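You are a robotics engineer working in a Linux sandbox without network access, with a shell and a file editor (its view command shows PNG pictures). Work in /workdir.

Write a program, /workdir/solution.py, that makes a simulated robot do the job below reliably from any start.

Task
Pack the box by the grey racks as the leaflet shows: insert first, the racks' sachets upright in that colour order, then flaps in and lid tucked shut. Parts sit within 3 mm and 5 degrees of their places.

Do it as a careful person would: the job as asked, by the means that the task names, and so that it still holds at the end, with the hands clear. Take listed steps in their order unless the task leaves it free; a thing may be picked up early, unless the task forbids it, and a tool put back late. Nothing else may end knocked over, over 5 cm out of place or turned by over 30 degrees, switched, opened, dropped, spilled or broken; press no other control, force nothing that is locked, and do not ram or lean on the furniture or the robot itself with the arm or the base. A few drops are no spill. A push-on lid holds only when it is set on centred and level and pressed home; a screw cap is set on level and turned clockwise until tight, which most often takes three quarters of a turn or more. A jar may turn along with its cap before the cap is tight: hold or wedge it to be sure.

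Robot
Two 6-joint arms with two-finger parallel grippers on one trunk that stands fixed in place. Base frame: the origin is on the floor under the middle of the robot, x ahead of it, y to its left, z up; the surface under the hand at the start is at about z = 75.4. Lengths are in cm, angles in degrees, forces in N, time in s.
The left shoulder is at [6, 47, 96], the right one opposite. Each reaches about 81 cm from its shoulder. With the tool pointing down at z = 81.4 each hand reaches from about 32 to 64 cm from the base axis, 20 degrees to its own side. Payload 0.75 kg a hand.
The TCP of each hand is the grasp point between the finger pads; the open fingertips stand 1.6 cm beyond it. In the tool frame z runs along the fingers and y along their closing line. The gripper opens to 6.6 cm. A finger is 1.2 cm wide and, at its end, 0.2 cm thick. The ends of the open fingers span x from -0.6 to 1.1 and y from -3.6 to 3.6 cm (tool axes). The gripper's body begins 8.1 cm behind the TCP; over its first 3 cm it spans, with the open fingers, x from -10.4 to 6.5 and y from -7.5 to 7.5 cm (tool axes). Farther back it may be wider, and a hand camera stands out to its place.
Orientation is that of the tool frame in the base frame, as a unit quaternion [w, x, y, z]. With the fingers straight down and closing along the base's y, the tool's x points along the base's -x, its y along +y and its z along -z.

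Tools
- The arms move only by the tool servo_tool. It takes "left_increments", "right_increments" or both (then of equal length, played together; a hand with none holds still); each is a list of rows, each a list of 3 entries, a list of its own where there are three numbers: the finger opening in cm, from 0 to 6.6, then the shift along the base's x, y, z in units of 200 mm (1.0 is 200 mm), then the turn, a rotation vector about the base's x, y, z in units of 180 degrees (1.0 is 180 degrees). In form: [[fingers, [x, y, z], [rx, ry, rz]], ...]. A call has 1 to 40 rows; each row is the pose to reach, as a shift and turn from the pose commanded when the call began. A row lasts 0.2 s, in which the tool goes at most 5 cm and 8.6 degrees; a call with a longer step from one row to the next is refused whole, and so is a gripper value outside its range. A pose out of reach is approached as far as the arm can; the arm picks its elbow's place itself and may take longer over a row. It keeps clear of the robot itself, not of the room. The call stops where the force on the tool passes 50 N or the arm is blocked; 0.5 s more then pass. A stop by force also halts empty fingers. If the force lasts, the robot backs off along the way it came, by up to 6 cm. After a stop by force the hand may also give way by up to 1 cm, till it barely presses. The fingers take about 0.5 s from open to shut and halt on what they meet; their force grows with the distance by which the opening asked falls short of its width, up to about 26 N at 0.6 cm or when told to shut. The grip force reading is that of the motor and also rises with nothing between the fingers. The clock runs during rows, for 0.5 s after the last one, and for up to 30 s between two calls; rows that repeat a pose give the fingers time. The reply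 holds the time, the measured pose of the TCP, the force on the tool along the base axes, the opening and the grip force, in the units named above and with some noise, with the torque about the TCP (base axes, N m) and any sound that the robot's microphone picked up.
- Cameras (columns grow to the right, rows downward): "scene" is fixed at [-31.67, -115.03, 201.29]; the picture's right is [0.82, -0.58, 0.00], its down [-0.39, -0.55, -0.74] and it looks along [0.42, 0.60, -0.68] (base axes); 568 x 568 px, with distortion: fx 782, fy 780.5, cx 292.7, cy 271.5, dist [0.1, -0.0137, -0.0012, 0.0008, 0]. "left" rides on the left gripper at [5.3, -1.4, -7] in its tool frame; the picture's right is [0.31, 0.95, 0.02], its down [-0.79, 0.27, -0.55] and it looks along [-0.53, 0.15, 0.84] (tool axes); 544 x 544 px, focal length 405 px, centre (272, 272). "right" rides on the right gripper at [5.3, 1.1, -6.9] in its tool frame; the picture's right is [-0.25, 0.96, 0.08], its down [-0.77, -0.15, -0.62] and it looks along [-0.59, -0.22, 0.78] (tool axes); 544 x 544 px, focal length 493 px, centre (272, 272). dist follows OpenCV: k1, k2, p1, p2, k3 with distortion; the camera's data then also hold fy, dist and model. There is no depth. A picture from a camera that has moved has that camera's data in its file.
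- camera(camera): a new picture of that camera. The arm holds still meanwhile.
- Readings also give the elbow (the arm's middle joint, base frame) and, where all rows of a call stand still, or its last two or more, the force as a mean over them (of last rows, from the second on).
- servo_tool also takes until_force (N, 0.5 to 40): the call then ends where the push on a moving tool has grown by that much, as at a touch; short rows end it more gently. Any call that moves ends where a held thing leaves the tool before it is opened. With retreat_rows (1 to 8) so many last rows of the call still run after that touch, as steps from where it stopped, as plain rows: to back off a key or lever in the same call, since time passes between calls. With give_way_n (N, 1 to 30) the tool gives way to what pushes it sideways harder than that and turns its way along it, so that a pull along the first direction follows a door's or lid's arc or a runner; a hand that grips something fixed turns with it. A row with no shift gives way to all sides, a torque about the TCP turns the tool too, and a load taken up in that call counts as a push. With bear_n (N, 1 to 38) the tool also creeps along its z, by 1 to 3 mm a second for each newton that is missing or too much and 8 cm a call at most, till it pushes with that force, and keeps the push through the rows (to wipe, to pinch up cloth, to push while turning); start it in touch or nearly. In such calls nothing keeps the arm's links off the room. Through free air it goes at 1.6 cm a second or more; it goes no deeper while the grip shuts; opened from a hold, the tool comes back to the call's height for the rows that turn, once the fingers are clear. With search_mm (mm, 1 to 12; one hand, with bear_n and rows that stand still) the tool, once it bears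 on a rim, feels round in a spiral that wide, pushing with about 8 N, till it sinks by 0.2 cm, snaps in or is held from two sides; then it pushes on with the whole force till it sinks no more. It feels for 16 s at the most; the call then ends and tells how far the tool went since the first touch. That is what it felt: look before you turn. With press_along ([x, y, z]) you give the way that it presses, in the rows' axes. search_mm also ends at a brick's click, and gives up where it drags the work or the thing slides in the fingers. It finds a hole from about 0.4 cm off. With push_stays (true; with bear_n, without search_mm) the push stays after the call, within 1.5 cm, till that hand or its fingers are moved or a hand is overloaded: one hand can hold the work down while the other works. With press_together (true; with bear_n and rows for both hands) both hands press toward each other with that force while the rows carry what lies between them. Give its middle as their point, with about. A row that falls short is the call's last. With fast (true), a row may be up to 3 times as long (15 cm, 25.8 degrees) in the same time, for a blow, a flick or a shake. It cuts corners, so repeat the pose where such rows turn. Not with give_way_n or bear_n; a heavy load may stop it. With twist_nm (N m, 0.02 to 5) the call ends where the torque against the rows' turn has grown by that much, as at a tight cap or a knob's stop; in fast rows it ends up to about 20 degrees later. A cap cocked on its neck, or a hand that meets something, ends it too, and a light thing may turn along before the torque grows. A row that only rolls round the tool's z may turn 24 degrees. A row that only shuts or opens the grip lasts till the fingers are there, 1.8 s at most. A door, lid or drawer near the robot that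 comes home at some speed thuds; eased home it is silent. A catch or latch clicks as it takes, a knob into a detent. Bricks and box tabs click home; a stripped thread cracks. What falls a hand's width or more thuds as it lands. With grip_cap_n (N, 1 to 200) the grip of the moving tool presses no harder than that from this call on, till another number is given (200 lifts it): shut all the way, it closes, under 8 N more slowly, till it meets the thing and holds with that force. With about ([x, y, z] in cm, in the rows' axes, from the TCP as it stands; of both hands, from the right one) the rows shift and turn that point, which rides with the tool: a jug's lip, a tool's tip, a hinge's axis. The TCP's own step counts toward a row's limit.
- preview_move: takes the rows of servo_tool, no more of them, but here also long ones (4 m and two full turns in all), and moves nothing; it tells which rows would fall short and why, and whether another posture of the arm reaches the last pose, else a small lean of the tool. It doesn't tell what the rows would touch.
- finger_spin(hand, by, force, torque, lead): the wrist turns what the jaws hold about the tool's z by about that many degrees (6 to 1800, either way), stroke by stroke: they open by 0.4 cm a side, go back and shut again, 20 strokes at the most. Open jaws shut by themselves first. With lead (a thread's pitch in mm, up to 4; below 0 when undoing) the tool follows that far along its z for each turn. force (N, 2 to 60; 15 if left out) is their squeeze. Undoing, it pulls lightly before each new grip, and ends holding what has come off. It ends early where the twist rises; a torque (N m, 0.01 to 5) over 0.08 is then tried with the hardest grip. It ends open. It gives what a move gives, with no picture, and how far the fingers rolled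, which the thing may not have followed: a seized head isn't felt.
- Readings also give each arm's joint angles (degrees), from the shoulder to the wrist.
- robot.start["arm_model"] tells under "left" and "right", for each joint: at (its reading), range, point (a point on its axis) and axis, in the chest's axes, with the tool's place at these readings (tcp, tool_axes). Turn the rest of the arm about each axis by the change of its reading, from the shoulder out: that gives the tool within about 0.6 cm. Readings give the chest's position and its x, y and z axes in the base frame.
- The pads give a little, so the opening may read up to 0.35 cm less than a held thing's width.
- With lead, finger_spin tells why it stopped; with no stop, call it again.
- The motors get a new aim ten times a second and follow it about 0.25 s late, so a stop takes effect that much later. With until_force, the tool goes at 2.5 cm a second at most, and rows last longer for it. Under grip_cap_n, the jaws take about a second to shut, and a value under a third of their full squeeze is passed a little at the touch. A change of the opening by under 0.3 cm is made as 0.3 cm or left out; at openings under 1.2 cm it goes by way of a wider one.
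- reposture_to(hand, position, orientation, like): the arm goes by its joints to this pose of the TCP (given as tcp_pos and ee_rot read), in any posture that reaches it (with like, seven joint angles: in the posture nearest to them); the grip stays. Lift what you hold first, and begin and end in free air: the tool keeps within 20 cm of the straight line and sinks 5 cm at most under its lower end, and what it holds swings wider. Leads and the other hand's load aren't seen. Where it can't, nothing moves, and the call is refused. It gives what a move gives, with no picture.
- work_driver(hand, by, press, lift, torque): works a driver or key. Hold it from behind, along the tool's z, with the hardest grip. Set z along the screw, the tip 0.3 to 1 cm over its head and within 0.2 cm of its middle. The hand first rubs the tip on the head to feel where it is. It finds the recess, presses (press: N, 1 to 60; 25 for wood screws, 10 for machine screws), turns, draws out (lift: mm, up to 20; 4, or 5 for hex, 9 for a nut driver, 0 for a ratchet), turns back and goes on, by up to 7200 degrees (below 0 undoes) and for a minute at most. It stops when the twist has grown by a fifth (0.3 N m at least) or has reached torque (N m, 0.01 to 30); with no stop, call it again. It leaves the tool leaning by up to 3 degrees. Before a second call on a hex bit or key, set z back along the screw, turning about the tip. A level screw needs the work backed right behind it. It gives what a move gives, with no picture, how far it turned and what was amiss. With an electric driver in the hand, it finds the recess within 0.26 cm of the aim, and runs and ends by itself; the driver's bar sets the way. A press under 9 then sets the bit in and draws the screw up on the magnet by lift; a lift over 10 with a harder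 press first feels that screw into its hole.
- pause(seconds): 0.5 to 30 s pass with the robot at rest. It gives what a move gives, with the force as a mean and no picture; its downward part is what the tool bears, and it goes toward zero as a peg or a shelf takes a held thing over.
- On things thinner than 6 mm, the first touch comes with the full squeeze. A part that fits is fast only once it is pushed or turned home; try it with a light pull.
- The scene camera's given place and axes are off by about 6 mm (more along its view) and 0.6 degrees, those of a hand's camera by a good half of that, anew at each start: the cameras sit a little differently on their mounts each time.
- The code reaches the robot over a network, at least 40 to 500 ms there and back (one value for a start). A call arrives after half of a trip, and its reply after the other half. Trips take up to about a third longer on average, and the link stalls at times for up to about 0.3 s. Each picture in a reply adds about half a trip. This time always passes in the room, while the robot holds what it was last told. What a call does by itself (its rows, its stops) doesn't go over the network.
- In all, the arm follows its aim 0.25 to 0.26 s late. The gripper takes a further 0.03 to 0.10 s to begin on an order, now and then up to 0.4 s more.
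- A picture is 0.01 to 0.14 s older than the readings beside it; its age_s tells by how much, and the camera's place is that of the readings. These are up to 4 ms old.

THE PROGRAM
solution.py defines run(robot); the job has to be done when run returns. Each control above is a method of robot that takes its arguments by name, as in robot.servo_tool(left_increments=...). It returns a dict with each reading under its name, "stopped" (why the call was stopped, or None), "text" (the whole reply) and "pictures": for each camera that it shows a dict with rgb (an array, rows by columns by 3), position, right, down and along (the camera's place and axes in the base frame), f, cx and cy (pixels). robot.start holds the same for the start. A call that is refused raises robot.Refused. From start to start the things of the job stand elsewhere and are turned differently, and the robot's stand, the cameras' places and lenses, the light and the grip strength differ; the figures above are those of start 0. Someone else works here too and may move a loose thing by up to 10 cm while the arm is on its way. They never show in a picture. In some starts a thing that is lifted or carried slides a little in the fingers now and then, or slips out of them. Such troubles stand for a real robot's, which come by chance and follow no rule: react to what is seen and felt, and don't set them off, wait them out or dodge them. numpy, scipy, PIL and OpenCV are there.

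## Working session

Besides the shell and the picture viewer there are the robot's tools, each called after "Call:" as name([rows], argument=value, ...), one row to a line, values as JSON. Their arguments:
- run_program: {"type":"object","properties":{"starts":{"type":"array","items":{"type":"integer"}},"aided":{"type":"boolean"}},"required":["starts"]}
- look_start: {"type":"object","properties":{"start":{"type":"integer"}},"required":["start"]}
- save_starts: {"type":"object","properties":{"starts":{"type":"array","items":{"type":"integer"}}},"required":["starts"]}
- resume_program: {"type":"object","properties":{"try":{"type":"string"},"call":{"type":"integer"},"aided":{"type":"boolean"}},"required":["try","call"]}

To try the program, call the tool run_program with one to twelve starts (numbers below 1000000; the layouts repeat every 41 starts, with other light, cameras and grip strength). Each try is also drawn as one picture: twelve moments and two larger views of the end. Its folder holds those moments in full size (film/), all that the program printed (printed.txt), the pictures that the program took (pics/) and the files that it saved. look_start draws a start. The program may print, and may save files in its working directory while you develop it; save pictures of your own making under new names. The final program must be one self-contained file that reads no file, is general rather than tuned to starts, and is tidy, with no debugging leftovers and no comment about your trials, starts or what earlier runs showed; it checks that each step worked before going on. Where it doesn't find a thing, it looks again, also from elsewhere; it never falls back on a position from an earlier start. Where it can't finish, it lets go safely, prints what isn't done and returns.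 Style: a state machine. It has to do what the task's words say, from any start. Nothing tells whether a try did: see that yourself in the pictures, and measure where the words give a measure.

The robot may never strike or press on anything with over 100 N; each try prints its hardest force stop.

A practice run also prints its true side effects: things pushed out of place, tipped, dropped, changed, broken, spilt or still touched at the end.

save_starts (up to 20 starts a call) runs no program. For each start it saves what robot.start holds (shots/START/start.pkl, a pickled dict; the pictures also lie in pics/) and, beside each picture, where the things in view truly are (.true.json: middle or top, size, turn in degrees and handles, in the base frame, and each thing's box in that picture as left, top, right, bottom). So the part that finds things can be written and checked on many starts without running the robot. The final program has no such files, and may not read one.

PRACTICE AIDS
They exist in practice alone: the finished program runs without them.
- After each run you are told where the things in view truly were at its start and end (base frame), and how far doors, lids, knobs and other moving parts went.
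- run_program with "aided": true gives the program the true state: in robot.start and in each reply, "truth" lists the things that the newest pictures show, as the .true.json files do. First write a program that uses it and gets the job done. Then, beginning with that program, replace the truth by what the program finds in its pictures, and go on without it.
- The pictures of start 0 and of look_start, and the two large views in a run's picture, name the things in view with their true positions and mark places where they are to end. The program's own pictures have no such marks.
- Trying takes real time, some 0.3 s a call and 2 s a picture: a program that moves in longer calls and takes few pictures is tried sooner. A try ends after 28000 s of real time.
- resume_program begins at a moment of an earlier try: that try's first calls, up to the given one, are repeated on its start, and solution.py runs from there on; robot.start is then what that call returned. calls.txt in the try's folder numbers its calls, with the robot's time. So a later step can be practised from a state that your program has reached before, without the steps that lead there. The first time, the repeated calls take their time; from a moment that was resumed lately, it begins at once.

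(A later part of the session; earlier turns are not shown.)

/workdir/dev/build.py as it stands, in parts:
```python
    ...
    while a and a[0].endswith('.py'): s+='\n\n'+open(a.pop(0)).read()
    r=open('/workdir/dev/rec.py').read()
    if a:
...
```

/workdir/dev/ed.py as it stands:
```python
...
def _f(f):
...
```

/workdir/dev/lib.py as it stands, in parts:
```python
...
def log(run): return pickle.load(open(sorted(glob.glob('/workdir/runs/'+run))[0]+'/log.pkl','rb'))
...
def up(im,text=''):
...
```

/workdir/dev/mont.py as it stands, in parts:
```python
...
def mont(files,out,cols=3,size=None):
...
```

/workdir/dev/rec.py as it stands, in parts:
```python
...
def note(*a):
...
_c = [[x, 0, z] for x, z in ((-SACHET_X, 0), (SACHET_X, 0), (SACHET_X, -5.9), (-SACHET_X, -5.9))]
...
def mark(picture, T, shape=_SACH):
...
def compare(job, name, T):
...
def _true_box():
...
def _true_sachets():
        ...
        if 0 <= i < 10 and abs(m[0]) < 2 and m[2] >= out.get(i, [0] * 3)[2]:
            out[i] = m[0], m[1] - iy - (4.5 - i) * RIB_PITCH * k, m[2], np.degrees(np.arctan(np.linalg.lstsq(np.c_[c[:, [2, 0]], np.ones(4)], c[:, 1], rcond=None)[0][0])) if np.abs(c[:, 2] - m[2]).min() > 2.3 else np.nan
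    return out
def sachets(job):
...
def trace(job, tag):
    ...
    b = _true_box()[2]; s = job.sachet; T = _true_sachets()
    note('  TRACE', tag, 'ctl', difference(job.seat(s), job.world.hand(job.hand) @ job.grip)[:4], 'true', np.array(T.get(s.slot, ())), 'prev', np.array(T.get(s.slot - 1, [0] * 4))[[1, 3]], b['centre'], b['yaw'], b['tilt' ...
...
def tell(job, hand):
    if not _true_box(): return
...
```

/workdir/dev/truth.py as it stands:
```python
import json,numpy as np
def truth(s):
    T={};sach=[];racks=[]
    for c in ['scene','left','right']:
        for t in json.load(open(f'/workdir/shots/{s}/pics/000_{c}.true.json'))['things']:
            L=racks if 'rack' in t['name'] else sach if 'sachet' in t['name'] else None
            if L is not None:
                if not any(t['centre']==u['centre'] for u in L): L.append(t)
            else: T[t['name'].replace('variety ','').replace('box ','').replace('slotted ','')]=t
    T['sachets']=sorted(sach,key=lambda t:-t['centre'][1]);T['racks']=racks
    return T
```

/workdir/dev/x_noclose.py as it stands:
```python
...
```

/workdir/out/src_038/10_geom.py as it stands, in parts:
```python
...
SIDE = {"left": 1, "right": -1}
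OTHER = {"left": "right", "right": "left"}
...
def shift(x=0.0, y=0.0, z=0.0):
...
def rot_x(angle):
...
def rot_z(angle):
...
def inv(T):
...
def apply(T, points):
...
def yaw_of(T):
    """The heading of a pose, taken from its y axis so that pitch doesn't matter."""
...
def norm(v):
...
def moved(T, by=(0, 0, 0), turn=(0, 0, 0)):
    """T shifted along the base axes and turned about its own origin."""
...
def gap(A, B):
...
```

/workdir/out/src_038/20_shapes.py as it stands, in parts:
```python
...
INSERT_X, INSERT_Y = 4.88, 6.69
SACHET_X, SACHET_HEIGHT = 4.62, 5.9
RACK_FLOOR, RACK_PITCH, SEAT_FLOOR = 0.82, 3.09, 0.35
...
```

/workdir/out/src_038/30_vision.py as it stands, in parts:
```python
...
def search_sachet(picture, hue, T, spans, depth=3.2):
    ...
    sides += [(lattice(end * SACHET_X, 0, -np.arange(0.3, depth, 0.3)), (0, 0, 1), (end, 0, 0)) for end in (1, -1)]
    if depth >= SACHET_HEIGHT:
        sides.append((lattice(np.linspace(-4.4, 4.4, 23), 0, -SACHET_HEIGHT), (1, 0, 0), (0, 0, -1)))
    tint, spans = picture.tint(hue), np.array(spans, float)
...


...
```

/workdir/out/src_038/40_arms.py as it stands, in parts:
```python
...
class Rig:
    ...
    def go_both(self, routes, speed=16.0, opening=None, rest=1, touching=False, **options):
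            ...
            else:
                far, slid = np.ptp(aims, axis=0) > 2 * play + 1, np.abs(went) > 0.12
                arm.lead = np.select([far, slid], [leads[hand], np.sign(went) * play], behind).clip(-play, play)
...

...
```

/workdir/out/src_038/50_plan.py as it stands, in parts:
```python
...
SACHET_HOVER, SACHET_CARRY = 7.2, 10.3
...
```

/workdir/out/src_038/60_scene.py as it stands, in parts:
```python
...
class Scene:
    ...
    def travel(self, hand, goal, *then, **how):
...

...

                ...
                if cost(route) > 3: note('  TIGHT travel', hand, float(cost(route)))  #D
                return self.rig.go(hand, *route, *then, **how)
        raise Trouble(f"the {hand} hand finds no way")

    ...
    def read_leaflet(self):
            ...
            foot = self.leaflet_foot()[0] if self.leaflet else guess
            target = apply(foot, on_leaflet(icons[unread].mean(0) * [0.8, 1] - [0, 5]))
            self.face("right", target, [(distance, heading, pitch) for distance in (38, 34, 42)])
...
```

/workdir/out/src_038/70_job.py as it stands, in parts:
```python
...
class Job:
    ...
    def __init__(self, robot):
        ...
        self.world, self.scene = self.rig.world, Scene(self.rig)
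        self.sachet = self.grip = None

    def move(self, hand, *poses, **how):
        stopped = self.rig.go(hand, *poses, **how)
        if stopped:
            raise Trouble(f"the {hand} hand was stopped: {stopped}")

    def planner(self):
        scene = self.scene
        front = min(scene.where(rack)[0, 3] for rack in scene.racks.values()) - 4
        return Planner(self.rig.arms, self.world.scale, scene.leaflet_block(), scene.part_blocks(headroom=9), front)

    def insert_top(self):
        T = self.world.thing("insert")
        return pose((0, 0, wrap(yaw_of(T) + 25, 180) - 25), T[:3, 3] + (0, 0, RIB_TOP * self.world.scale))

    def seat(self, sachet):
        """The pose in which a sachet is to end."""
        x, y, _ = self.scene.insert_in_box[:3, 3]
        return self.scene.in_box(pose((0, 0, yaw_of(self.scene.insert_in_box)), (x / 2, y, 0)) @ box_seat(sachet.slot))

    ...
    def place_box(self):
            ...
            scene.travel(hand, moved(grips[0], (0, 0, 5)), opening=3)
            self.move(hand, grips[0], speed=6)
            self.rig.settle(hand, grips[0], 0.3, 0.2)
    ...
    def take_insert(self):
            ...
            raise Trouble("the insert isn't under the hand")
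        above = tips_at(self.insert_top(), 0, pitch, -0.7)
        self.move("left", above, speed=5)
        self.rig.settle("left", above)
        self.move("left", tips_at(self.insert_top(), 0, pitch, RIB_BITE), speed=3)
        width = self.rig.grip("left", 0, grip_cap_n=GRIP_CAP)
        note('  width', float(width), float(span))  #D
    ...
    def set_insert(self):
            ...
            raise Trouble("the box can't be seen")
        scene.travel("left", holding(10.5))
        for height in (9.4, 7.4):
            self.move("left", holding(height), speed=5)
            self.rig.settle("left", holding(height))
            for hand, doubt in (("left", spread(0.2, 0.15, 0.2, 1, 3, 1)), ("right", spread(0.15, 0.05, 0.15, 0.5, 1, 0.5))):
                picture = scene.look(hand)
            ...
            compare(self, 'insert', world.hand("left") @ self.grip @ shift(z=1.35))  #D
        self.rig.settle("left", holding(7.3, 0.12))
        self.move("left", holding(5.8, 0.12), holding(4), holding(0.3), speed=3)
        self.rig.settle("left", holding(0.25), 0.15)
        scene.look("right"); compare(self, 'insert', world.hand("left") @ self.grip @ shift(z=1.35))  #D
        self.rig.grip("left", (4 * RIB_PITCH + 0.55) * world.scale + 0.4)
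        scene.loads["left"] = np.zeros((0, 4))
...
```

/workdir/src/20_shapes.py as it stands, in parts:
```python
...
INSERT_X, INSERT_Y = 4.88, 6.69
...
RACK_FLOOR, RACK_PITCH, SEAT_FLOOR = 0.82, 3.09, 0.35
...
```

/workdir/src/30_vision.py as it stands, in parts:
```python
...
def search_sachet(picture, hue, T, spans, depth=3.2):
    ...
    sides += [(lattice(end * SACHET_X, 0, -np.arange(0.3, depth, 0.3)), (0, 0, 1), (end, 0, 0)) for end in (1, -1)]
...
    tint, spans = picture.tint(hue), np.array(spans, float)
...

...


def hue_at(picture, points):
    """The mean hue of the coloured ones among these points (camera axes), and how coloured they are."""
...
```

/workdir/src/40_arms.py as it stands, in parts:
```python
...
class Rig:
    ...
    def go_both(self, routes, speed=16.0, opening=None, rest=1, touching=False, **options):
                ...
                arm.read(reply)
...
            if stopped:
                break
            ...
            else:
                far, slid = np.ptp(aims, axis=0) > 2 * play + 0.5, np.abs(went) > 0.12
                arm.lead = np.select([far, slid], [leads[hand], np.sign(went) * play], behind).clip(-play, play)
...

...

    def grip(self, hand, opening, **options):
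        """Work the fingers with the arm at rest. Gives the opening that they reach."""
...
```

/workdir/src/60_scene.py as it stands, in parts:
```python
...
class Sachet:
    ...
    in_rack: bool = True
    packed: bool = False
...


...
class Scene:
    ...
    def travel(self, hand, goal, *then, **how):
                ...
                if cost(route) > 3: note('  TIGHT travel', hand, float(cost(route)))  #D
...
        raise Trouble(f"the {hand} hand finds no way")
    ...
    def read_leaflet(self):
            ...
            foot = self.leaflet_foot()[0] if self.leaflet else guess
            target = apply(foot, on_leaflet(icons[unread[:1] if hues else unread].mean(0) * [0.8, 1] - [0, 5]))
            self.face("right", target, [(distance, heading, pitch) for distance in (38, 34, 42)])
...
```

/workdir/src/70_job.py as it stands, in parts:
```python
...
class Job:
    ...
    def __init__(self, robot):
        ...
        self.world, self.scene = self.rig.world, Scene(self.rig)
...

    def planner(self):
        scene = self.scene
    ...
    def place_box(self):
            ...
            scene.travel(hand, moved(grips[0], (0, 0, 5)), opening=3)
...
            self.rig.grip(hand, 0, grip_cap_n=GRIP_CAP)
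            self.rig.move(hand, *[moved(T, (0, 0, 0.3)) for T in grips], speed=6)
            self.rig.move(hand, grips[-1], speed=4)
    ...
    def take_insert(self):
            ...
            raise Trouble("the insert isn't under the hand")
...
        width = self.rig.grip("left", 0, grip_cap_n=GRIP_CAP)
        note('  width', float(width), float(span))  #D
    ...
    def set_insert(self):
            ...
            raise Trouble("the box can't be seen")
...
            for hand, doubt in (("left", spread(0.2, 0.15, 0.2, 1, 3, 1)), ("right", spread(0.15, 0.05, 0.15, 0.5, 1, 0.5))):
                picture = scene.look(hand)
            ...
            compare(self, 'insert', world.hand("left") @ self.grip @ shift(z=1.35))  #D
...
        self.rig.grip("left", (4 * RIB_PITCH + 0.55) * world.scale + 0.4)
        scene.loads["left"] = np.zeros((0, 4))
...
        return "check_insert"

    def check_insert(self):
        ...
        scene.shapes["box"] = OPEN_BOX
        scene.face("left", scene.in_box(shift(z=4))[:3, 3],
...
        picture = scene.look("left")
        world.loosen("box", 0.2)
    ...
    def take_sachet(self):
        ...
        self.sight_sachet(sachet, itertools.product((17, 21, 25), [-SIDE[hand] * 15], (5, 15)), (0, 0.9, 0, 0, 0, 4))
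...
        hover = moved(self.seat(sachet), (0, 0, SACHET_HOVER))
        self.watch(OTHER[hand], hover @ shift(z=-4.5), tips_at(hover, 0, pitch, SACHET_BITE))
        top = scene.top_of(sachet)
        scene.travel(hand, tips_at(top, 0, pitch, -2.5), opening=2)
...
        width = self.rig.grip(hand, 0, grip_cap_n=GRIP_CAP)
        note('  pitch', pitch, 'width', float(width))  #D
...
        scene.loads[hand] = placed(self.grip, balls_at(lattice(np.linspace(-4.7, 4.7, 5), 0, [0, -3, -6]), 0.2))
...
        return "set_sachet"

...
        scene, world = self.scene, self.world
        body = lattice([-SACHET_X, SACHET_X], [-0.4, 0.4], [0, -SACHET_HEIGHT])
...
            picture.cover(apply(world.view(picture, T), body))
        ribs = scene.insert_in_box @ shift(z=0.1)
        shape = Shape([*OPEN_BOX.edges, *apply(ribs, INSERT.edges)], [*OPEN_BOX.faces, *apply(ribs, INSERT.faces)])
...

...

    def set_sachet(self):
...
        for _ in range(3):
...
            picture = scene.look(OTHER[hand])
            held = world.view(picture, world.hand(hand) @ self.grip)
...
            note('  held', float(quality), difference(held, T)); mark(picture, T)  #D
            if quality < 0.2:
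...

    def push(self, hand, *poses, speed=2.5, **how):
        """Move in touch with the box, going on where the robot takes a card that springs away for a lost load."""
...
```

```bash
cd /workdir && cp -r src out/src_038 && python3 - <<'E'
import re
def sub(f,a,b):
    s=open(f).read();assert s.count(a)==1,(f,a,s.count(a));open(f,'w').write(s.replace(a,b))
def cut(f,a,z,b):
    s=open(f).read();i=s.index(a);j=s.index(z,i);open(f,'w').write(s[:i]+b+s[j:])
open('dev/ed.py','w').write('''def sub(f,a,b):
    f=_f(f);s=open(f).read();assert s.count(a)==1,(f,a,s.count(a));open(f,'w').write(s.replace(a,b))
def cut(f,a,z,b):
    f=_f(f);s=open(f).read();assert s.count(a)==1,(f,a,s.count(a));i=s.index(a);j=s.index(z,i) if z else len(s);open(f,'w').write(s[:i]+b+s[j:])
def _f(f):
    import glob;return glob.glob('/workdir/src/%d_*.py'%f)[0] if isinstance(f,int) else '/workdir/'+f
''')
E
python3 - <<'E'
exec(open('/workdir/dev/ed.py').read())
sub(40,"np.ptp(aims, axis=0) > 2 * play + 1,","np.ptp(aims, axis=0) > 2 * play + 0.5,")
sub(40,'''            stopped = reply["stopped"]
''','''            stopped = reply["stopped"] or ("a row fell short" if "hand out of reach" in reply["text"] else None)
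''')
cut(40,"    def settle(","    def grip(",'''    def move(self, hand, *poses, **how):
        stopped = self.go(hand, *poses, **how)
        if stopped:
            raise Trouble(f"the {hand} hand was stopped: {stopped}")

    def lift(self, hand, height, **how):
        self.move(hand, moved(self.world.hand(hand), (0, 0, height)), **how)

    def settle(self, hand, goal, within=(0.1, 0.1, 0.2)):
        """Come down on the goal, and again from above until the hand is there: short steps are followed poorly."""
        for hop in (False, True, True, True):
            self.move(hand, *[moved(goal, (0, 0, 1.4))] * hop, goal, speed=4.5, rest=0)
            error = apply(rot_z(-yaw_of(goal)), gap(goal, self.world.hand(hand))[0])
            note('  settle', hand[0], int(hop), error)  #D
            if (np.abs(error) < within).all():
                break

''')
sub(30,"def hue_at(",'''def top_edge(picture, hue, T):
    """How far to the side of T a sachet's top edge lies, seen edge-on from above, and how clear it is."""
    image = cv2.GaussianBlur(picture.tint(hue), (0, 0), 0.05 * picture.focal / norm(T[:3, 3]))
    xs = np.linspace(-3.6, 4.2, 40)
    score = patch_score(picture, [(image, lattice(xs, [-0.06, 0.06], -0.2), 1), (image, lattice(xs, [-0.3, 0.3], -0.2), -0.7)])
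    changes, scores = scan(score, T, (0, 0.8, 0, 0, 0, 3), 0.02, 1)
    return changes[0][1], scores[0]


def hue_at(''')
sub(60,"return self.rig.go(hand, *route, *then, **how)","return self.rig.move(hand, *route, *then, **how)")
sub(60,"on_leaflet(icons[unread].mean(0) * [0.8, 1] - [0, 5]))","on_leaflet(icons[unread[:1] if hues else unread].mean(0) * [0.8, 1] - [0, 5]))")
sub(60,"    packed: bool = False\n","    packed: bool = False\n    offset: tuple = (0.0, 0.0)    # of its top edge from where it belongs, along and across the slot\n    straightened: int = 0\n")
s=open('/workdir/src/70_job.py').read()
i=s.index("    def move(");j=s.index("    def planner(")
s=(s[:i]+s[j:]).replace("self.move(","self.rig.move(")
open('/workdir/src/70_job.py','w').write(s)
sub(70,'''            self.rig.move(hand, grips[0], speed=6)
            self.rig.settle(hand, grips[0], 0.3, 0.2)
''','''            self.rig.settle(hand, grips[0], (0.5, 0.35, 0.3))
''')
sub(70,'''        above = tips_at(self.insert_top(), 0, pitch, -0.7)
        self.rig.move("left", above, speed=5)
        self.rig.settle("left", above)
        self.rig.move("left", tips_at(self.insert_top(), 0, pitch, RIB_BITE), speed=3)
''','''        self.rig.move("left", *[tips_at(self.insert_top(), 0, pitch, depth) for depth in (-3.7, -2.2)], speed=4.5, rest=0)
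        self.rig.settle("left", tips_at(self.insert_top(), 0, pitch, -0.7), (0.2, 0.09, 0.25))
        self.rig.move("left", tips_at(self.insert_top(), 0, pitch, RIB_BITE), speed=4.5, rest=0)
''')
sub(70,'''        scene.travel("left", holding(10.5))
        for height in (9.4, 7.4):
            self.rig.move("left", holding(height), speed=5)
            self.rig.settle("left", holding(height))
''','''        scene.travel("left", holding(11))
        for height in (9.4, 7.7):
            self.rig.settle("left", holding(height), (0.3, 0.3, 0.4))
''')
sub(70,'''        self.rig.settle("left", holding(7.3, 0.12))
        self.rig.move("left", holding(5.8, 0.12), holding(4), holding(0.3), speed=3)
        self.rig.settle("left", holding(0.25), 0.15)
        scene.look("right"); compare(self, 'insert', world.hand("left") @ self.grip @ shift(z=1.35))  #D
''','''        self.rig.move("left", holding(8.8, 0.12), speed=6, rest=0)
        self.rig.settle("left", holding(7.2, 0.12), (0.1, 0.08, 0.3))
        self.rig.move("left", holding(5.7, 0.12), holding(4), holding(1.8), speed=4.5, rest=0)
        self.rig.settle("left", holding(0.25))
''')
sub(70,'''        self.rig.move("left", moved(world.hand("left"), (0, 0, 2)), speed=3, rest=0)
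        self.rig.move("left", moved(world.hand("left"), (0, 0, 8)))
''','''        self.rig.lift("left", 1.7, speed=4.5, rest=0)
        self.rig.lift("left", 8)
''')
sub(70,'''        scene.face("left", scene.in_box(shift(z=4))[:3, 3],
                   itertools.product((24, 27, 21), [yaw_of(scene.box)], (-15, -8, 0)))
''','''        scene.face("left", scene.in_box(shift(z=4))[:3, 3],
                   [(distance, yaw_of(scene.box), pitch) for pitch in (-15, -8, 0, 8, 16) for distance in (24, 21, 19)])
''')
cut(70,"        hover = moved(self.seat(sachet), (0, 0, SACHET_HOVER))","    def push(",'''        SACHET_BITE = (1.1, 0.8)[sachet.slot % 2]
        hover = moved(self.seat(sachet), (0, 0, SACHET_HOVER))
        self.watch(OTHER[hand], hover @ shift(z=-4.5), tips_at(hover, 0, pitch, SACHET_BITE))
        top = scene.top_of(sachet)
        scene.travel(hand, tips_at(top, 0, pitch, -2.5), opening=2)
        self.rig.move(hand, tips_at(top, 0, pitch, -0.6), speed=5, rest=0)
        self.rig.settle(hand, tips_at(top, 0, pitch, SACHET_BITE), (0.4, 0.25, 0.17))
        width = self.rig.grip(hand, 0, grip_cap_n=GRIP_CAP)
        note('  pitch', pitch, 'width', float(width))  #D
        self.hand, self.grip, sachet.in_rack = hand, inv(world.hand(hand)) @ top, False
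        scene.loads[hand] = placed(self.grip, balls_at(lattice(np.linspace(-4.7, 4.7, 5), 0, [0, -3, -6]), 0.2))
        self.rig.lift(hand, 3, speed=5, rest=0)
        self.rig.lift(hand, SACHET_CARRY - 3.8, speed=12, rest=0)
        return "set_sachet"

    def sight_slots(self, picture, held=None):
        """Learn where the box stands and how the insert lies in it, from the ribs that no sachet hides."""
        scene, world = self.scene, self.world
        body = lattice([-SACHET_X, SACHET_X], [-0.4, 0.4], [0, -SACHET_HEIGHT])
        for T in [self.seat(sachet) for sachet in scene.sachets if sachet.packed] + ([] if held is None else [held]):
            picture.cover(apply(world.view(picture, T), body))
        ribs = scene.insert_in_box @ shift(z=0.1)
        shape = Shape([*OPEN_BOX.edges, *apply(ribs, INSERT.edges)], [*OPEN_BOX.faces, *apply(ribs, INSERT.faces)])
        return world.measure("box", picture, shape, 0.5, (10, 7, 5, 3, 2))

    def holding(self, height):
        """The tool pose that holds the sachet this far above its seat."""
        return moved(self.seat(self.sachet), (0, 0, height)) @ inv(self.grip)

    def set_sachet(self):
        scene, world, sachet, hand = self.scene, self.world, self.sachet, self.hand
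        scene.travel(hand, self.holding(SACHET_CARRY), speed=12)
        for _ in range(3):
            self.rig.move(hand, self.holding(SACHET_HOVER), speed=5)
            self.sight_slots(scene.look(hand), world.hand(hand) @ self.grip)
            picture = scene.look(OTHER[hand])
            held = world.view(picture, world.hand(hand) @ self.grip)
            T, _ = search_sachet(picture, sachet.hue, held, (2, 0, 1.2, 0, 12, 0), SACHET_FACE)
            T, quality = search_sachet(picture, sachet.hue, T, (0.3, 0, 0.6, 8, 3, 0), SACHET_FACE)
            note('  held', float(quality), difference(held, T)); mark(picture, T)  #D
            if quality < 0.2:
                raise Trouble(f"the {sachet.colour} sachet isn't in the hand")
            picture.cover(apply(T, lattice([-SACHET_X, SACHET_X], 0, [0, -SACHET_HEIGHT])))
            if not scene.spot("box", picture, 12):
                raise Trouble("the box can't be seen")
            change = difference(world.hand(hand) @ self.grip, world.unview(picture, T @ shift(z=0.1)))
            change[3] = np.clip(change[3], -6, 6)
            self.grip = nudged(self.grip, change * [1, 0, 1, 0, 1, 0]) @ shift(z=-1) @ rot_x(change[3]) @ shift(z=1)
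            compare(self, 'sachet', world.hand(hand) @ self.grip @ shift(z=-2.95 * world.scale))  #D
            if norm(change[:3]) < 0.8 and abs(change[4]) < 4:
                break
        self.rig.move(hand, self.holding(SACHET_HOVER - 0.6), self.holding(4.6), speed=5, rest=0)
        self.rig.settle(hand, self.holding(3), (0.25, 0.15, 0.4))
        trace(self, 'above')  #D
        self.release_sachet()
        sachet.packed = True
        return "check_sachets"

    def release_sachet(self):
        """Lower the sachet as far as the fingers have room beside its neighbours, and let it drop home."""
        hand, world = self.hand, self.world
        bite = -apply(inv(self.grip), [[0.76, 0, 1.6], [-0.21, 0, 1.6]])[:, 2].min()
        self.rig.settle(hand, self.holding(max(bite - 0.55, 0.1)))
        trace(self, 'low')  #D
        self.rig.grip(hand, 1.0)
        trace(self, 'open')  #D
        self.scene.loads[hand] = np.zeros((0, 4))
        self.rig.lift(hand, 1.0, speed=5.5, rest=0)
        self.rig.grip(hand, 2.6)
        self.rig.lift(hand, 4.5, rest=0)
        trace(self, 'off')  #D

    def look_into_box(self, sachet, heading, pitches):
        """A close picture of the sachets' tops, and the box's pose in it."""
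        scene, world = self.scene, self.world
        views = [(distance, yaw_of(scene.box) + heading, pitch) for pitch in pitches for distance in (18, 20, 16)]
        scene.face(self.hand, self.seat(sachet)[:3, 3], views)
        picture = scene.look(self.hand)
        if not scene.spot("box", picture, 12):
            raise Trouble("the box can't be seen")
        fit = fit_shape(picture, OPEN_BOX, world.view(picture, scene.box), spread(0.1, 0.1, 0.05, 0.2, 0.2, 0.3), (3, 2, 1.2))
        return picture, fit.pose

    def check_sachets(self):
        """Measure the tops of the sachet last handled and of its neighbours."""
        scene, world, last = self.scene, self.world, self.sachet
        near = [sachet for sachet in scene.sachets if sachet.packed and abs(sachet.slot - last.slot) < 3]
        world.loosen("box", 0.1)
        above, box_above = self.look_into_box(last, 0, (-15, -5, 5, 15, 25))
        aside, box_aside = self.look_into_box(last, -90 * SIDE[self.hand], (0, 8, 16, 24, 32))
        for sachet in near:
            seat = scaled(inv(scene.box) @ self.seat(sachet), 1 / world.scale)
            across, quality = top_edge(above, sachet.hue, box_above @ seat)
            top = box_aside @ seat @ shift(y=across)
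            T, quality2 = search_sachet(aside, sachet.hue, top, (0.6, 0, 0, 0, 0, 0), 1.0)
            sachet.offset = difference(top, T)[0], across
            mark(above, box_above @ seat @ shift(y=across), _TOP); mark(aside, T, _TOP); top_note(self, sachet, quality, quality2)  #D
        crooked = [sachet for sachet in near if not sachet.straightened and (np.abs(sachet.offset) > (0.2, 0.22)).any()]
        if not crooked:
            return "next_part"
        self.sachet = crooked[0]
        return "straighten_sachet"

    def straighten_sachet(self):
        """Take a seated sachet by the rim of its top edge and set it down anew."""
        scene, world, sachet, hand = self.scene, self.world, self.sachet, self.hand
        sachet.straightened += 1
        top = self.seat(sachet) @ shift(*sachet.offset)
        pitch, _ = self.planner().pitch_for(hand, top, top, scene.box)
        depth = 0.7 - 0.49 * np.sin(np.radians(pitch))
        scene.travel(hand, tips_at(top, 0, pitch, -4.5), opening=1.0)
        self.rig.move(hand, tips_at(top, 0, pitch, -2.6), speed=5, rest=0)
        self.rig.settle(hand, tips_at(top, 0, pitch, -1.0), (0.3, 0.12, 0.3))
        self.rig.move(hand, tips_at(top, 0, pitch, depth), speed=4.5, rest=0)
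        self.grip = inv(world.hand(hand)) @ top
        self.grip[1, 3] = 0
        trace(self, 'in')  #D
        if abs(sachet.offset[0]) > 0.2 or sum(s.straightened for s in scene.sachets) % 2:
            note('  GRIP', self.rig.grip(hand, 0, grip_cap_n=GRIP_CAP))
            self.rig.move(hand, self.holding(1.6), speed=4.5, rest=0)
            trace(self, 'up')  #D
            self.release_sachet()
        else:
            self.rig.move(hand, self.holding(0), speed=4.5, rest=0)
            note('  PINCH', self.rig.grip(hand, 0.25))
            trace(self, 'pinched')  #D
            self.rig.grip(hand, 1.0)
            self.rig.lift(hand, 1.0, speed=5.5, rest=0)
            self.rig.lift(hand, 4.5, rest=0)
            trace(self, 'off')  #D
        return "check_sachets"

''')
sub(70,"self.sachet = self.grip = None","self.sachet = self.hand = self.grip = None")
sub(20,"SACHET_X, SACHET_HEIGHT = 4.62, 5.9","SACHET_X, SACHET_HEIGHT, SACHET_FACE = 4.62, 5.9, 5.7")
sub(30,'''    if depth >= SACHET_HEIGHT:
        sides.append((lattice(np.linspace(-4.4, 4.4, 23), 0, -SACHET_HEIGHT), (1, 0, 0), (0, 0, -1)))''','''    if depth >= SACHET_FACE:
        sides.append((lattice(np.linspace(-4.4, 4.4, 23), 0, -SACHET_FACE), (1, 0, 0), (0, 0, -1)))''')
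sub('dev/rec.py',"np.linalg.lstsq(np.c_[c[:, [2, 0]], np.ones(4)], c[:, 1], rcond=None)[0][0]))","np.linalg.lstsq(np.c_[c[:, [2, 0]], np.ones(4)], c[:, 1], rcond=None)[0][0])) if np.abs(c[:, 2] - m[2]).min() > 2.3 else np.nan")
sub('dev/rec.py',"def tell(",'''_TOP = Shape([[_c[0], _c[1]]], step=1.2)
def top_note(job, s, *q):
    t = _true_sachets().get(s.slot, [np.nan] * 4) if _true_box() else [np.nan] * 4
    note('  TOP', s.slot, np.array(s.offset), 'q', np.array(q), 'true', np.array(t), 'ins', job.scene.insert_in_box[:2, 3])
def tell(''')
sub('dev/rec.py',"job.world.hand(s.hand) @ job.grip","job.world.hand(job.hand) @ job.grip")
open('/workdir/dev/x_noclose.py','w').write("def _stop(self):\n    self.scene.park('right'); self.scene.locate('box', 'left', 24, yaw_of(self.scene.box), -12); sachets(self); return 'done'\nJob.fold_flaps = _stop\n")
E
grep -h "out of reach" runs/0[23]*/notes.txt | cut -c1-220 | head -5; python3 dev/build.py dev/x_noclose.py
```

```text
[16 636s] TEXT ["right hand out of reach, approached as far as the arm can: row 5 (row 5: the arm would meet the robot's body; short by 0.7 cm and 1.0 degrees)", 'the right wrist leant on something, up to 11 N']
[29 656s] TEXT ["right hand out of reach, approached as far as the arm can: row 8 (row 8: the arm would meet the robot's body; short by 0.5 cm and 2.0 degrees)", 'the right wrist leant on something, up to 4 N', 'heard: t
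```

Call:
run_program(starts=[5,10,25], aided=true)

```text
start 5: the program ran to its end; ended at 133 s after 81 calls; force stops 0; side effects: vb insert is still touched; variety leaflet is still touched; picture: runs/042_start5/film.png
truly, at the start (base frame, cm): variety box middle [39.1, 8.9, 78.4], turned -103.0 degrees; slotted insert middle [49.8, 29.7, 76.5], turned -96.0 degrees; orange sachet middle [36.3, -18.8, 78.8]; orange sachet middle [38.7, -7.2, 78.8]; lemon sachet middle [38.0, -13.2, 78.8]; lemon sachet middle [38.2, 26.6, 78.8]; apple sachet middle [37.5, 35.4, 78.8]; apple sachet middle [36.6, -15.8, 78.8]; berry sachet middle [38.7, 32.5, 78.8]; berry sachet middle [37.6, 23.5, 78.8]; grape sachet middle [38.0, 29.5, 78.8]; grape sachet middle [38.0, -10.1, 78.8]; variety box tuck flap middle [47.7, 6.9, 91.4], turned to 62.0 degrees (shut 10.0, open 80.0); variety box right dust flap middle [37.7, 1.8, 82.6], turned to 118.0 degrees (shut 0.0, open 150.0); variety box lid middle [45.9, 7.3, 86.1], turned to 115.0 degrees (shut 0.0, open 115.0); variety box left dust flap middle [40.9, 15.8, 82.6], turned to 118.0 degrees (shut 0.0, open 150.0)
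truly, at the end (base frame, cm): variety box middle [39.1, 5.6, 78.4], turned -66.0 degrees; slotted insert middle [35.8, 3.9, 89.5], turned -100.0 degrees; orange sachet middle [36.3, -18.8, 78.8]; orange sachet middle [38.7, -7.2, 78.8]; lemon sachet middle [38.0, -13.2, 78.8]; lemon sachet middle [38.2, 26.6, 78.8]; apple sachet middle [37.5, 35.4, 78.8]; apple sachet middle [36.6, -15.8, 78.8]; berry sachet middle [38.7, 32.5, 78.8]; berry sachet middle [37.6, 23.5, 78.8]; grape sachet middle [38.0, 29.5, 78.8]; grape sachet middle [38.0, -10.1, 78.8]; variety box right dust flap middle [42.2, -0.8, 82.6], turned to 118.0 degrees (shut 0.0, open 150.0); variety box lid middle [45.5, 8.5, 86.1], turned to 115.0 degrees (shut 0.0, open 115.0); variety box tuck flap middle [47.1, 9.3, 91.4], turned to 62.0 degrees (shut 10.0, open 80.0); variety box left dust flap middle [36.3, 12.3, 82.6], turned to 118.0 degrees (shut 0.0, open 150.0)
truly, parts that move: variety box tuck flap turns from 10 (shut) to 80 (open) degrees: 62 at the start, 62 to 62 on the way, 62 at the end; variety box right dust flap turns from 0 (shut) to 150 (open) degrees: 118 at the start, 118 to 118 on the way, 118 at the end; variety box lid turns from 0 (shut) to 115 (open) degrees: 115 at the start, 115 to 115 on the way, 115 at the end; variety box left dust flap turns from 0 (shut) to 150 (open) degrees: 118 at the start, 118 to 118 on the way, 118 at the end
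~~^^^^^^
  File "solution.py", line 1721, in run
    Job(robot).run()
    ~~~~~~~~~~~~~~^^
  File "solution.py", line 1716, in run
    state = getattr(self, state)()
  File "solution.py", line 1460, in check_insert
    raise Trouble("the box can't be seen")
<run_path>.Trouble: the box can't be seen

start 10: the program ran to its end; ended at 1039 s after 526 calls; force stops 0; side effects: none; picture: runs/042_start10/film.png
truly, at the start (base frame, cm): variety box middle [46.9, -1.5, 78.2], turned -104.0 degrees; slotted insert middle [54.4, 17.9, 76.2], turned -97.0 degrees; orange sachet middle [38.3, -30.9, 78.7]; orange sachet middle [37.5, 11.6, 78.7]; lemon sachet middle [38.4, 20.9, 78.7]; lemon sachet middle [37.3, -21.6, 78.7]; apple sachet middle [37.2, 8.5, 78.7]; apple sachet middle [37.3, -18.5, 78.7]; berry sachet middle [38.1, 17.8, 78.7]; berry sachet middle [37.4, -24.7, 78.7]; grape sachet middle [37.8, 14.7, 78.7]; grape sachet middle [37.5, -27.8, 78.7]; variety box right dust flap middle [45.3, -9.0, 82.6], turned to 118.0 degrees (shut 0.0, open 150.0); sachet rack middle [37.4, -24.7, 76.3], turned -88.0 degrees; variety box tuck flap middle [56.0, -3.8, 91.9], turned to 62.0 degrees (shut 10.0, open 80.0); variety box lid middle [54.1, -3.3, 86.4], turned to 115.0 degrees (shut 0.0, open 115.0)
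truly, at the end (base frame, cm): variety box middle [39.6, -1.7, 78.2], turned -103.0 degrees; slotted insert middle [39.8, -1.6, 76.4], turned -103.0 degrees; orange sachet middle [40.2, -0.8, 78.2]; lemon sachet middle [41.2, 3.9, 78.2]; lemon sachet middle [40.8, 2.9, 78.2]; apple sachet middle [40.2, 1.5, 78.2]; apple sachet middle [40.2, 0.4, 78.2]; berry sachet middle [39.5, -1.7, 81.1]; berry sachet middle [38.7, -5.5, 78.1]; grape sachet middle [38.3, -5.9, 79.4]; grape sachet middle [38.1, -7.8, 79.6]; variety box left dust flap middle [41.5, 5.7, 82.6], turned to 118.2 degrees (shut 0.0, open 150.0); variety box right dust flap middle [38.2, -9.3, 82.6], turned to 122.9 degrees (shut 0.0, open 150.0); variety box lid middle [47.0, -3.3, 86.3], turned to 116.1 degrees (shut 0.0, open 115.0); variety box tuck flap middle [48.9, -3.8, 91.8], turned to 62.0 degrees (shut 10.0, open 80.0); sachet rack middle [37.8, 14.7, 76.3], turned -96.0 degrees
truly, parts that move: variety box right dust flap turns from 0 (shut) to 150 (open) degrees: 118 at the start, 118 to 124.3 on the way, 122.9 at the end; variety box tuck flap turns from 10 (shut) to 80 (open) degrees: 62 at the start, 62 to 62 on the way, 62 at the end; variety box lid turns from 0 (shut) to 115 (open) degrees: 115 at the start, 115 to 116.1 on the way, 116.1 at the end; variety box left dust flap turns from 0 (shut) to 150 (open) degrees: 118 at the start, 116 to 118.2 on the way, 118.2 at the end

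start 25: the program ran to its end; ended at 132 s after 78 calls; force stops 0; side effects: vb insert is still touched; picture: runs/042_start25/film.png
truly, at the start (base frame, cm): variety box middle [40.2, 0.7, 79.0], turned -93.0 degrees; slotted insert middle [50.6, 18.2, 77.1], turned -110.0 degrees; orange sachet middle [37.3, -18.9, 79.5]; orange sachet middle [33.7, 15.9, 79.5]; lemon sachet middle [38.1, -24.9, 79.5]; lemon sachet middle [33.1, 18.9, 79.5]; apple sachet middle [34.4, 13.0, 79.5]; apple sachet middle [31.7, 24.8, 79.5]; berry sachet middle [37.2, -15.8, 79.5]; berry sachet middle [37.2, -12.8, 79.5]; grape sachet middle [37.3, -21.9, 79.5]; grape sachet middle [32.4, 21.9, 79.5]; variety box left dust flap middle [40.9, 8.1, 83.3], turned to 118.0 degrees (shut 0.0, open 150.0); variety box right dust flap middle [40.0, -6.6, 83.3], turned to 118.0 degrees (shut 0.0, open 150.0); variety box tuck flap middle [49.3, 0.2, 92.3], turned to 62.0 degrees (shut 10.0, open 80.0); variety box lid middle [47.4, 0.3, 87.0], turned to 115.0 degrees (shut 0.0, open 115.0)
truly, at the end (base frame, cm): variety box middle [36.3, -0.3, 79.0], turned -90.0 degrees; slotted insert middle [31.5, -0.8, 93.0], turned -110.0 degrees; orange sachet middle [37.3, -18.9, 79.5]; orange sachet middle [33.7, 15.9, 79.5]; lemon sachet middle [38.1, -24.9, 79.5]; lemon sachet middle [33.1, 18.9, 79.5]; apple sachet middle [34.4, 13.0, 79.5]; apple sachet middle [31.7, 24.8, 79.5]; berry sachet middle [37.2, -15.8, 79.5]; berry sachet middle [37.2, -12.8, 79.5]; grape sachet middle [37.3, -21.9, 79.5]; grape sachet middle [32.4, 21.9, 79.5]; variety box right dust flap middle [36.6, -7.7, 83.3], turned to 118.0 degrees (shut 0.0, open 150.0); variety box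 tuck flap middle [45.4, -0.3, 92.3], turned to 62.0 degrees (shut 10.0, open 80.0); variety box lid middle [43.6, -0.3, 87.0], turned to 115.0 degrees (shut 0.0, open 115.0); variety box left dust flap middle [36.6, 7.1, 83.3], turned to 118.0 degrees (shut 0.0, open 150.0)
truly, parts that move: variety box left dust flap turns from 0 (shut) to 150 (open) degrees: 118 at the start, 118 to 118 on the way, 118 at the end; variety box right dust flap turns from 0 (shut) to 150 (open) degrees: 118 at the start, 118 to 118 on the way, 118 at the end; variety box tuck flap turns from 10 (shut) to 80 (open) degrees: 62 at the start, 62 to 62 on the way, 62 at the end; variety box lid turns from 0 (shut) to 115 (open) degrees: 115 at the start, 115 to 115 on the way, 115 at the end
~~^^^^^^
  File "solution.py", line 1721, in run
    Job(robot).run()
    ~~~~~~~~~~~~~~^^
  File "solution.py", line 1716, in run
    state = getattr(self, state)()
  File "solution.py", line 1460, in check_insert
    raise Trouble("the box can't be seen")
<run_path>.Trouble: the box can't be seen
```

```bash
cd /workdir && cat > dev/n.sh <<'E'
#!/bin/bash
# n.sh RUN PATTERN [FROM TO]
awk -v a=${3:-0} -v b=${4:-99999} '{n=substr($1,2)+0; if(n>=a&&n<=b)print}' /workdir/runs/$1/notes.txt | grep -E "$2" | sed -E 's/^\[([0-9]+) [0-9]+s\]/\1/; s/  */ /g; s/\[ /[/g; s/ \]/]/g; s/(^|[^0-9])0\./\1./g' | cut -c1-${W:-170}
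E
chmod +x dev/n.sh; dev/n.sh 042_start25 "width|settle|CMP|TEXT|STOP|==" 48; python3 - <<'E'
import os;os.chdir('/workdir');exec(open('dev/lib.py').read())
for run in ('042_start25','042_start5','042_start10','038_start25'):
  L=log(run);print([(i,k['left_increments'][-1][0].__round__(2),r['left_gripper_width'],r['left_grip_force']) for i,(n,k,r) in enumerate(L[:85]) if i>68 and 'left_increments' in k])
E
```

```text
48 == take_insert
54 settle l 0 [-.07 -.07 -.11]
56 width 5.51 5.50
57 == set_insert
61 settle l 0 [-.08 -.15 .05]
63 CMP insert mine [-.33 -.12 10.52] true-mine [.03 .12 -.09]
64 settle l 0 [-.09 .02 .07]
66 CMP insert mine [-.1 .03 9.01] true-mine [. .07 -.09]
68 settle l 0 [-.02 -.07 .28]
70 settle l 0 [. .11 .08]
71 settle l 1 [.02 -.24 .53]
72 settle l 1 [.09 -.18 -.04]
73 settle l 1 [-.18 .42 -.12]
76 == check_insert
[(69, 0.0, 5.51, 8.3), (70, 0.0, 5.51, 8.0), (71, 0.0, 5.51, 7.8), (72, 0.0, 5.51, 8.1), (73, 0.0, 5.51, 8.6), (74, 5.89, 5.78, 0.1), (75, 5.89, 5.78, 0.0), (76, 5.89, 5.78, 0.0), (77, 6.6, 5.78, 0.1)]
[(69, 0.0, 5.38, 9.0), (70, 0.0, 5.38, 8.8), (71, 0.0, 5.38, 8.4), (72, 0.0, 5.38, 8.8), (73, 0.0, 5.38, 8.9), (74, 0.0, 5.38, 9.0), (75, 0.0, 5.38, 8.9), (76, 0.0, 5.38, 8.7), (77, 5.75, 5.76, 0.1), (78, 5.75, 5.76, 0.0), (79, 5.75, 5.76, 0.0), (80, 6.6, 5.76, 0.0)]
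[(71, 0.0, 5.67, 7.8), (72, 0.0, 5.67, 7.9), (73, 0.0, 5.67, 8.1), (74, 0.0, 5.67, 7.8), (75, 0.0, 5.67, 7.7), (76, 0.0, 5.7, 7.9), (77, 0.0, 5.7, 8.1), (78, 0.0, 5.7, 8.2), (79, 6.06, 6.05, 0.0), (80, 6.06, 6.05, 0.1), (81, 6.06, 6.08, 0.0), (82, 6.6, 6.59, 0.0), (84, 6.6, 6.59, 0.2)]
[(69, 0.0, 5.51, 8.0), (70, 0.0, 5.51, 7.6), (73, 0.0, 5.51, 8.0), (74, 0.0, 5.51, 7.9), (75, 0.0, 5.51, 8.0), (77, 5.89, 5.93, 0.0), (78, 5.89, 5.93, 0.1), (79, 5.89, 5.93, 0.1), (80, 6.6, 6.61, 0.2), (83, 6.6, 6.61, 0.1)]
```

```bash
cd /workdir && W=130 dev/n.sh 042_start10 "held|TRACE|TOP|GRIP|PINCH|TEXT|STOP|== set_s|width" 80 260
```

```text
92 pitch 20 width .24
94 == set_sachet 0 left
98 held .79 [.01 .01 -. -6. . .]
100 TRACE above ctl [-.06 .06 2.97 .09] true [.08 .08 6.22 nan] prev [0 0] [38.7, -2.6, 78.2] -100.00 0
101 TRACE low ctl [-.08 . 1.11 .11] true [-. -.04 4.32 nan] prev [0 0] [38.7, -2.6, 78.2] -100.00 0
102 TRACE open ctl [-.08 . 1.07 .09] true [-.12 .04 3.32 4.47] prev [0 0] [38.7, -2.5, 78.2] -100.00 0
105 TRACE off ctl [-.04 -.14 6.48 -.18] true [-.22 .14 3.32 3.9] prev [0 0] [38.7, -2.2, 78.2] -101.00 0
109 TOP 0 [-.08 .1] q [.54 .51] true [-.22 .14 3.32 3.9] ins [.02 .06]
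119 pitch 25 width .08
121 == set_sachet 1 right
125 held .81 [.08 -.01 .02 7. 1. .04]
129 TRACE above ctl [.06 -.09 2.78 -.34] true [-.05 .02 6.02 -2.96] prev [.14 3.9] [38.7, -2.2, 78.2] -101.00 0
132 TRACE low ctl [-.1 .07 .68 .01] true [-.17 .1 3.92 74.54] prev [.14 3.9] [38.7, -2.2, 78.2] -101.00 0
133 TRACE open ctl [-.09 .06 .55 .09] true [.06 -.06 3.32 -5.41] prev [.14 3.9] [38.7, -2.2, 78.2] -101.00 0
136 TRACE off ctl [.13 .49 5.81 -.04] true [.06 -.06 3.32 -5.41] prev [.14 3.9] [38.7, -2.2, 78.2] -101.00 0
140 TOP 0 [-.08 .06] q [.62 .6] true [-.22 .14 3.32 3.9] ins [.02 .06]
140 TOP 1 [.22 -.3] q [.63 .39] true [.06 -.06 3.32 -5.41] ins [.02 .06]
145 TRACE in ctl [.22 -.38 . -.] true [.06 -.06 3.32 -5.41] prev [.14 3.9] [38.7, -2.2, 78.2] -101.00 0
146 GRIP .08
147 TRACE up ctl [.29 .16 1.75 .08] true [-.05 .02 5.12 -65.17] prev [.06 3.99] [38.7, -2.2, 78.2] -101.00 0
149 TRACE low ctl [-.02 -.08 -.07 -.04] true [-.25 -.04 3.32 nan] prev [.16 4.94] [38.6, -2.2, 78.2] -101.00 0
150 TRACE open ctl [-. -.12 -.11 -.18] true [-.39 .26 3.32 6.45] prev [.08 4.57] [38.6, -2.4, 78.2] -101.00 0
153 TRACE off ctl [.28 .33 5.56 -.48] true [-.39 .26 3.32 5.98] prev [.08 4.57] [38.6, -2.4, 78.2] -101.00 0
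157 TOP 0 [-.08 .02] q [.67 .6] true [.01 .08 3.32 4.57] ins [.02 .06]
157 TOP 1 [-.22 .26] q [.62 .47] true [-.39 .26 3.32 5.98] ins [.02 .06]
167 pitch 20 width .22
169 == set_sachet 2 left
173 held .71 [.08 . -.06 -3. 1. .]
175 TRACE above ctl [-.04 .05 2.86 -.21] true [.04 .4 6.22 nan] prev [.26 5.98] [38.6, -2.5, 78.2] -101.00 0
178 TRACE low ctl [.05 -.05 .88 .05] true [.17 .12 4.22 nan] prev [.16 6.92] [38.6, -2.5, 78.2] -101.00 0
179 TRACE open ctl [.03 -.02 .75 .14] true [.19 .02 3.32 6.35] prev [.16 6.92] [38.6, -2.5, 78.2] -101.00 0
182 TRACE off ctl [.32 -.21 6.6 -.42] true [.19 .02 3.32 6.35] prev [.16 6.92] [38.6, -2.5, 78.2] -101.00 0
186 TOP 0 [-.84 .02] q [.67 -.01] true [-.01 .08 3.32 5.51] ins [.02 .06]
186 TOP 1 [-.36 .32] q [.38 .09] true [-.39 .16 3.32 6.92] ins [.02 .06]
186 TOP 2 [-.76 .28] q [.48 .35] true [.19 .02 3.32 6.35] ins [.02 .06]
191 TRACE in ctl [-.84 .19 -. .] true [-.01 .18 3.22 7.49] prev [0 0] [38.6, -2.4, 78.4] -101.00 2
192 GRIP .08
193 TRACE up ctl [-.05 .06 1.45 .13] true [.42 -.03 4.92 82.74] prev [0 0] [38.8, -2.4, 78.2] -102.00 0
197 TRACE low ctl [-.2 -.03 .05 -.23] true [.01 .02 3.62 -3.43] prev [0 0] [39.1, -2.5, 78.2] -103.00 0
198 TRACE open ctl [-.19 . . -.23] true [-.09 . 3.32 -4.85] prev [0 0] [39.1, -2.5, 78.2] -103.00 0
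201 TRACE off ctl [.07 -.01 5.49 .11] true [-.07 -.1 3.32 -5.89] prev [0 0] [39.0, -2.2, 78.2] -104.00 0
205 TOP 0 [-.08 -.52] q [.51 .34] true [-.07 -.1 3.32 -5.89] ins [.02 .06]
205 TOP 1 [-.16 .74] q [.5 .35] true [-.31 .09 3.32 nan] ins [.02 .06]
205 TOP 2 [.16 .22] q [.44 .74] true [.22 .06 3.32 5.18] ins [.02 .06]
215 pitch 20 width .08
217 == set_sachet 3 right
221 held .86 [-.09 -.01 -.14 6. . .17]
223 TRACE above ctl [.03 . 2.97 .14] true [. .15 6.32 -5.52] prev [.06 5.18] [39.0, -2.2, 78.2] -104.00 0
225 TRACE low ctl [-.09 . .63 -.08] true [-.07 .02 4.02 -2.57] prev [.06 5.18] [39.0, -2.2, 78.2] -104.00 0
226 TRACE open ctl [-.11 -.12 .4 -.46] true [-.02 -.17 3.32 -6.11] prev [.06 5.18] [39.0, -2.2, 78.2] -104.00 0
229 TRACE off ctl [.21 .1 5.88 -.44] true [-.02 -.17 3.32 -6.11] prev [.06 5.18] [39.0, -2.2, 78.2] -104.00 0
233 TOP 1 [-.14 .68] q [.6 .48] true [-.31 .09 3.32 nan] ins [.02 .06]
233 TOP 2 [.3 .06] q [.67 .42] true [.22 .06 3.32 5.18] ins [.02 .06]
233 TOP 3 [.14 -.38] q [.44 .06] true [-.02 -.17 3.32 -6.11] ins [.02 .06]
239 TRACE in ctl [.3 -.26 . -.] true [.22 .06 3.32 5.18] prev [.09 nan] [39.0, -2.2, 78.2] -104.00 0
240 GRIP .19
241 TRACE up ctl [.15 .34 1.94 .59] true [.05 .32 5.22 nan] prev [.09 nan] [39.0, -2.2, 78.2] -104.00 0
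242 TRACE low ctl [.02 .03 .79 .14] true [-.07 -.02 4.12 nan] prev [.09 nan] [39.0, -2.2, 78.2] -104.00 0
243 TRACE open ctl [.01 -.08 .74 -.17] true [-.19 .06 3.32 nan] prev [.09 nan] [39.0, -2.2, 78.2] -104.00 0
246 TRACE off ctl [-.21 .4 6.51 .57] true [-.19 .06 3.32 nan] prev [.09 nan] [39.0, -2.2, 78.2] -104.00 0
250 TOP 0 [-.76 -.56] q [.52 .51] true [-.07 -.1 3.32 -5.89] ins [.02 .06]
250 TOP 1 [-.06 .72] q [.52 .48] true [-.31 .09 3.32 nan] ins [.02 .06]
250 TOP 2 [.02 -.04] q [.45 .28] true [-.19 .06 3.32 nan] ins [.02 .06]
250 TOP 3 [.14 -.32] q [.45 .05] true [-.02 -.17 3.32 -6.11] ins [.02 .06]
254 TRACE in ctl [.14 -.25 -. -.] true [-.02 -.17 3.32 -6.11] prev [.06 nan] [39.0, -2.2, 78.2] -104.00 0
256 PINCH .35
256 TRACE pinched ctl [.19 -.33 -.38 -.51] true [-.05 -.07 3.32 -5.18] prev [.06 nan] [39.0, -2.2, 78.2] -104.00 0
259 TRACE off ctl [.15 -.15 4.86 -.96] true [-.02 -.17 3.32 -6.11] prev [.06 nan] [39.0, -2.2, 78.2] -104.00 0
```

```bash
cd /workdir && python3 - <<'E'
import os,re;os.chdir('/workdir');exec(open('dev/lib.py').read())
R=[(m[1],int(m[2]),np.array(m[3].split(),float)) for f in glob.glob('runs/042*/notes.txt') for m in re.finditer(r'settle (.) (\d) \[(.*)\]',open(f).read())]
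for h in 'lr':
  for hop in (0,1):
    E=np.array([r[2] for r in R if r[:2]==(h,hop)]);print(h,hop,len(E),E.mean(0),E.std(0))
L=log('042_start10');ims=[]
for m in list(re.finditer(r'\[(\d+) \d+s\]   held 0(.*)',open('runs/042_start10/notes.txt').read()))[:8]:
    c=int(m[1]);r=L[c][2];p=list(r['pictures'].values())[0];im=cv2.resize(np.asarray(p['rgb'],np.uint8)[...,::-1],None,fx=2,fy=2)
    for u in r['marks'][0][::2]: cv2.circle(im,tuple(np.rint(u*2+.5).astype(int).tolist()),1,(255,255,0),-1)
    im=cv2.getRectSubPix(im,(480,480),tuple((r['marks'][0].mean(0)*2).tolist()));ims.append(up(im,'%d %.0f'%(c,float(m[2].split('[')[1].split()[3]))))
mont(ims,'out/m.png',4,340)
E
```

```text
l 0 40 [-0.04  0.04  0.03] [0.1  0.09 0.19]
l 1 31 [ 0.03  0.02 -0.01] [0.11 0.15 0.16]
r 0 24 [-0.05 -0.07 -0.01] [0.09 0.1  0.21]
r 1 19 [0.01 0.01 0.03] [0.08 0.1  0.17]
```

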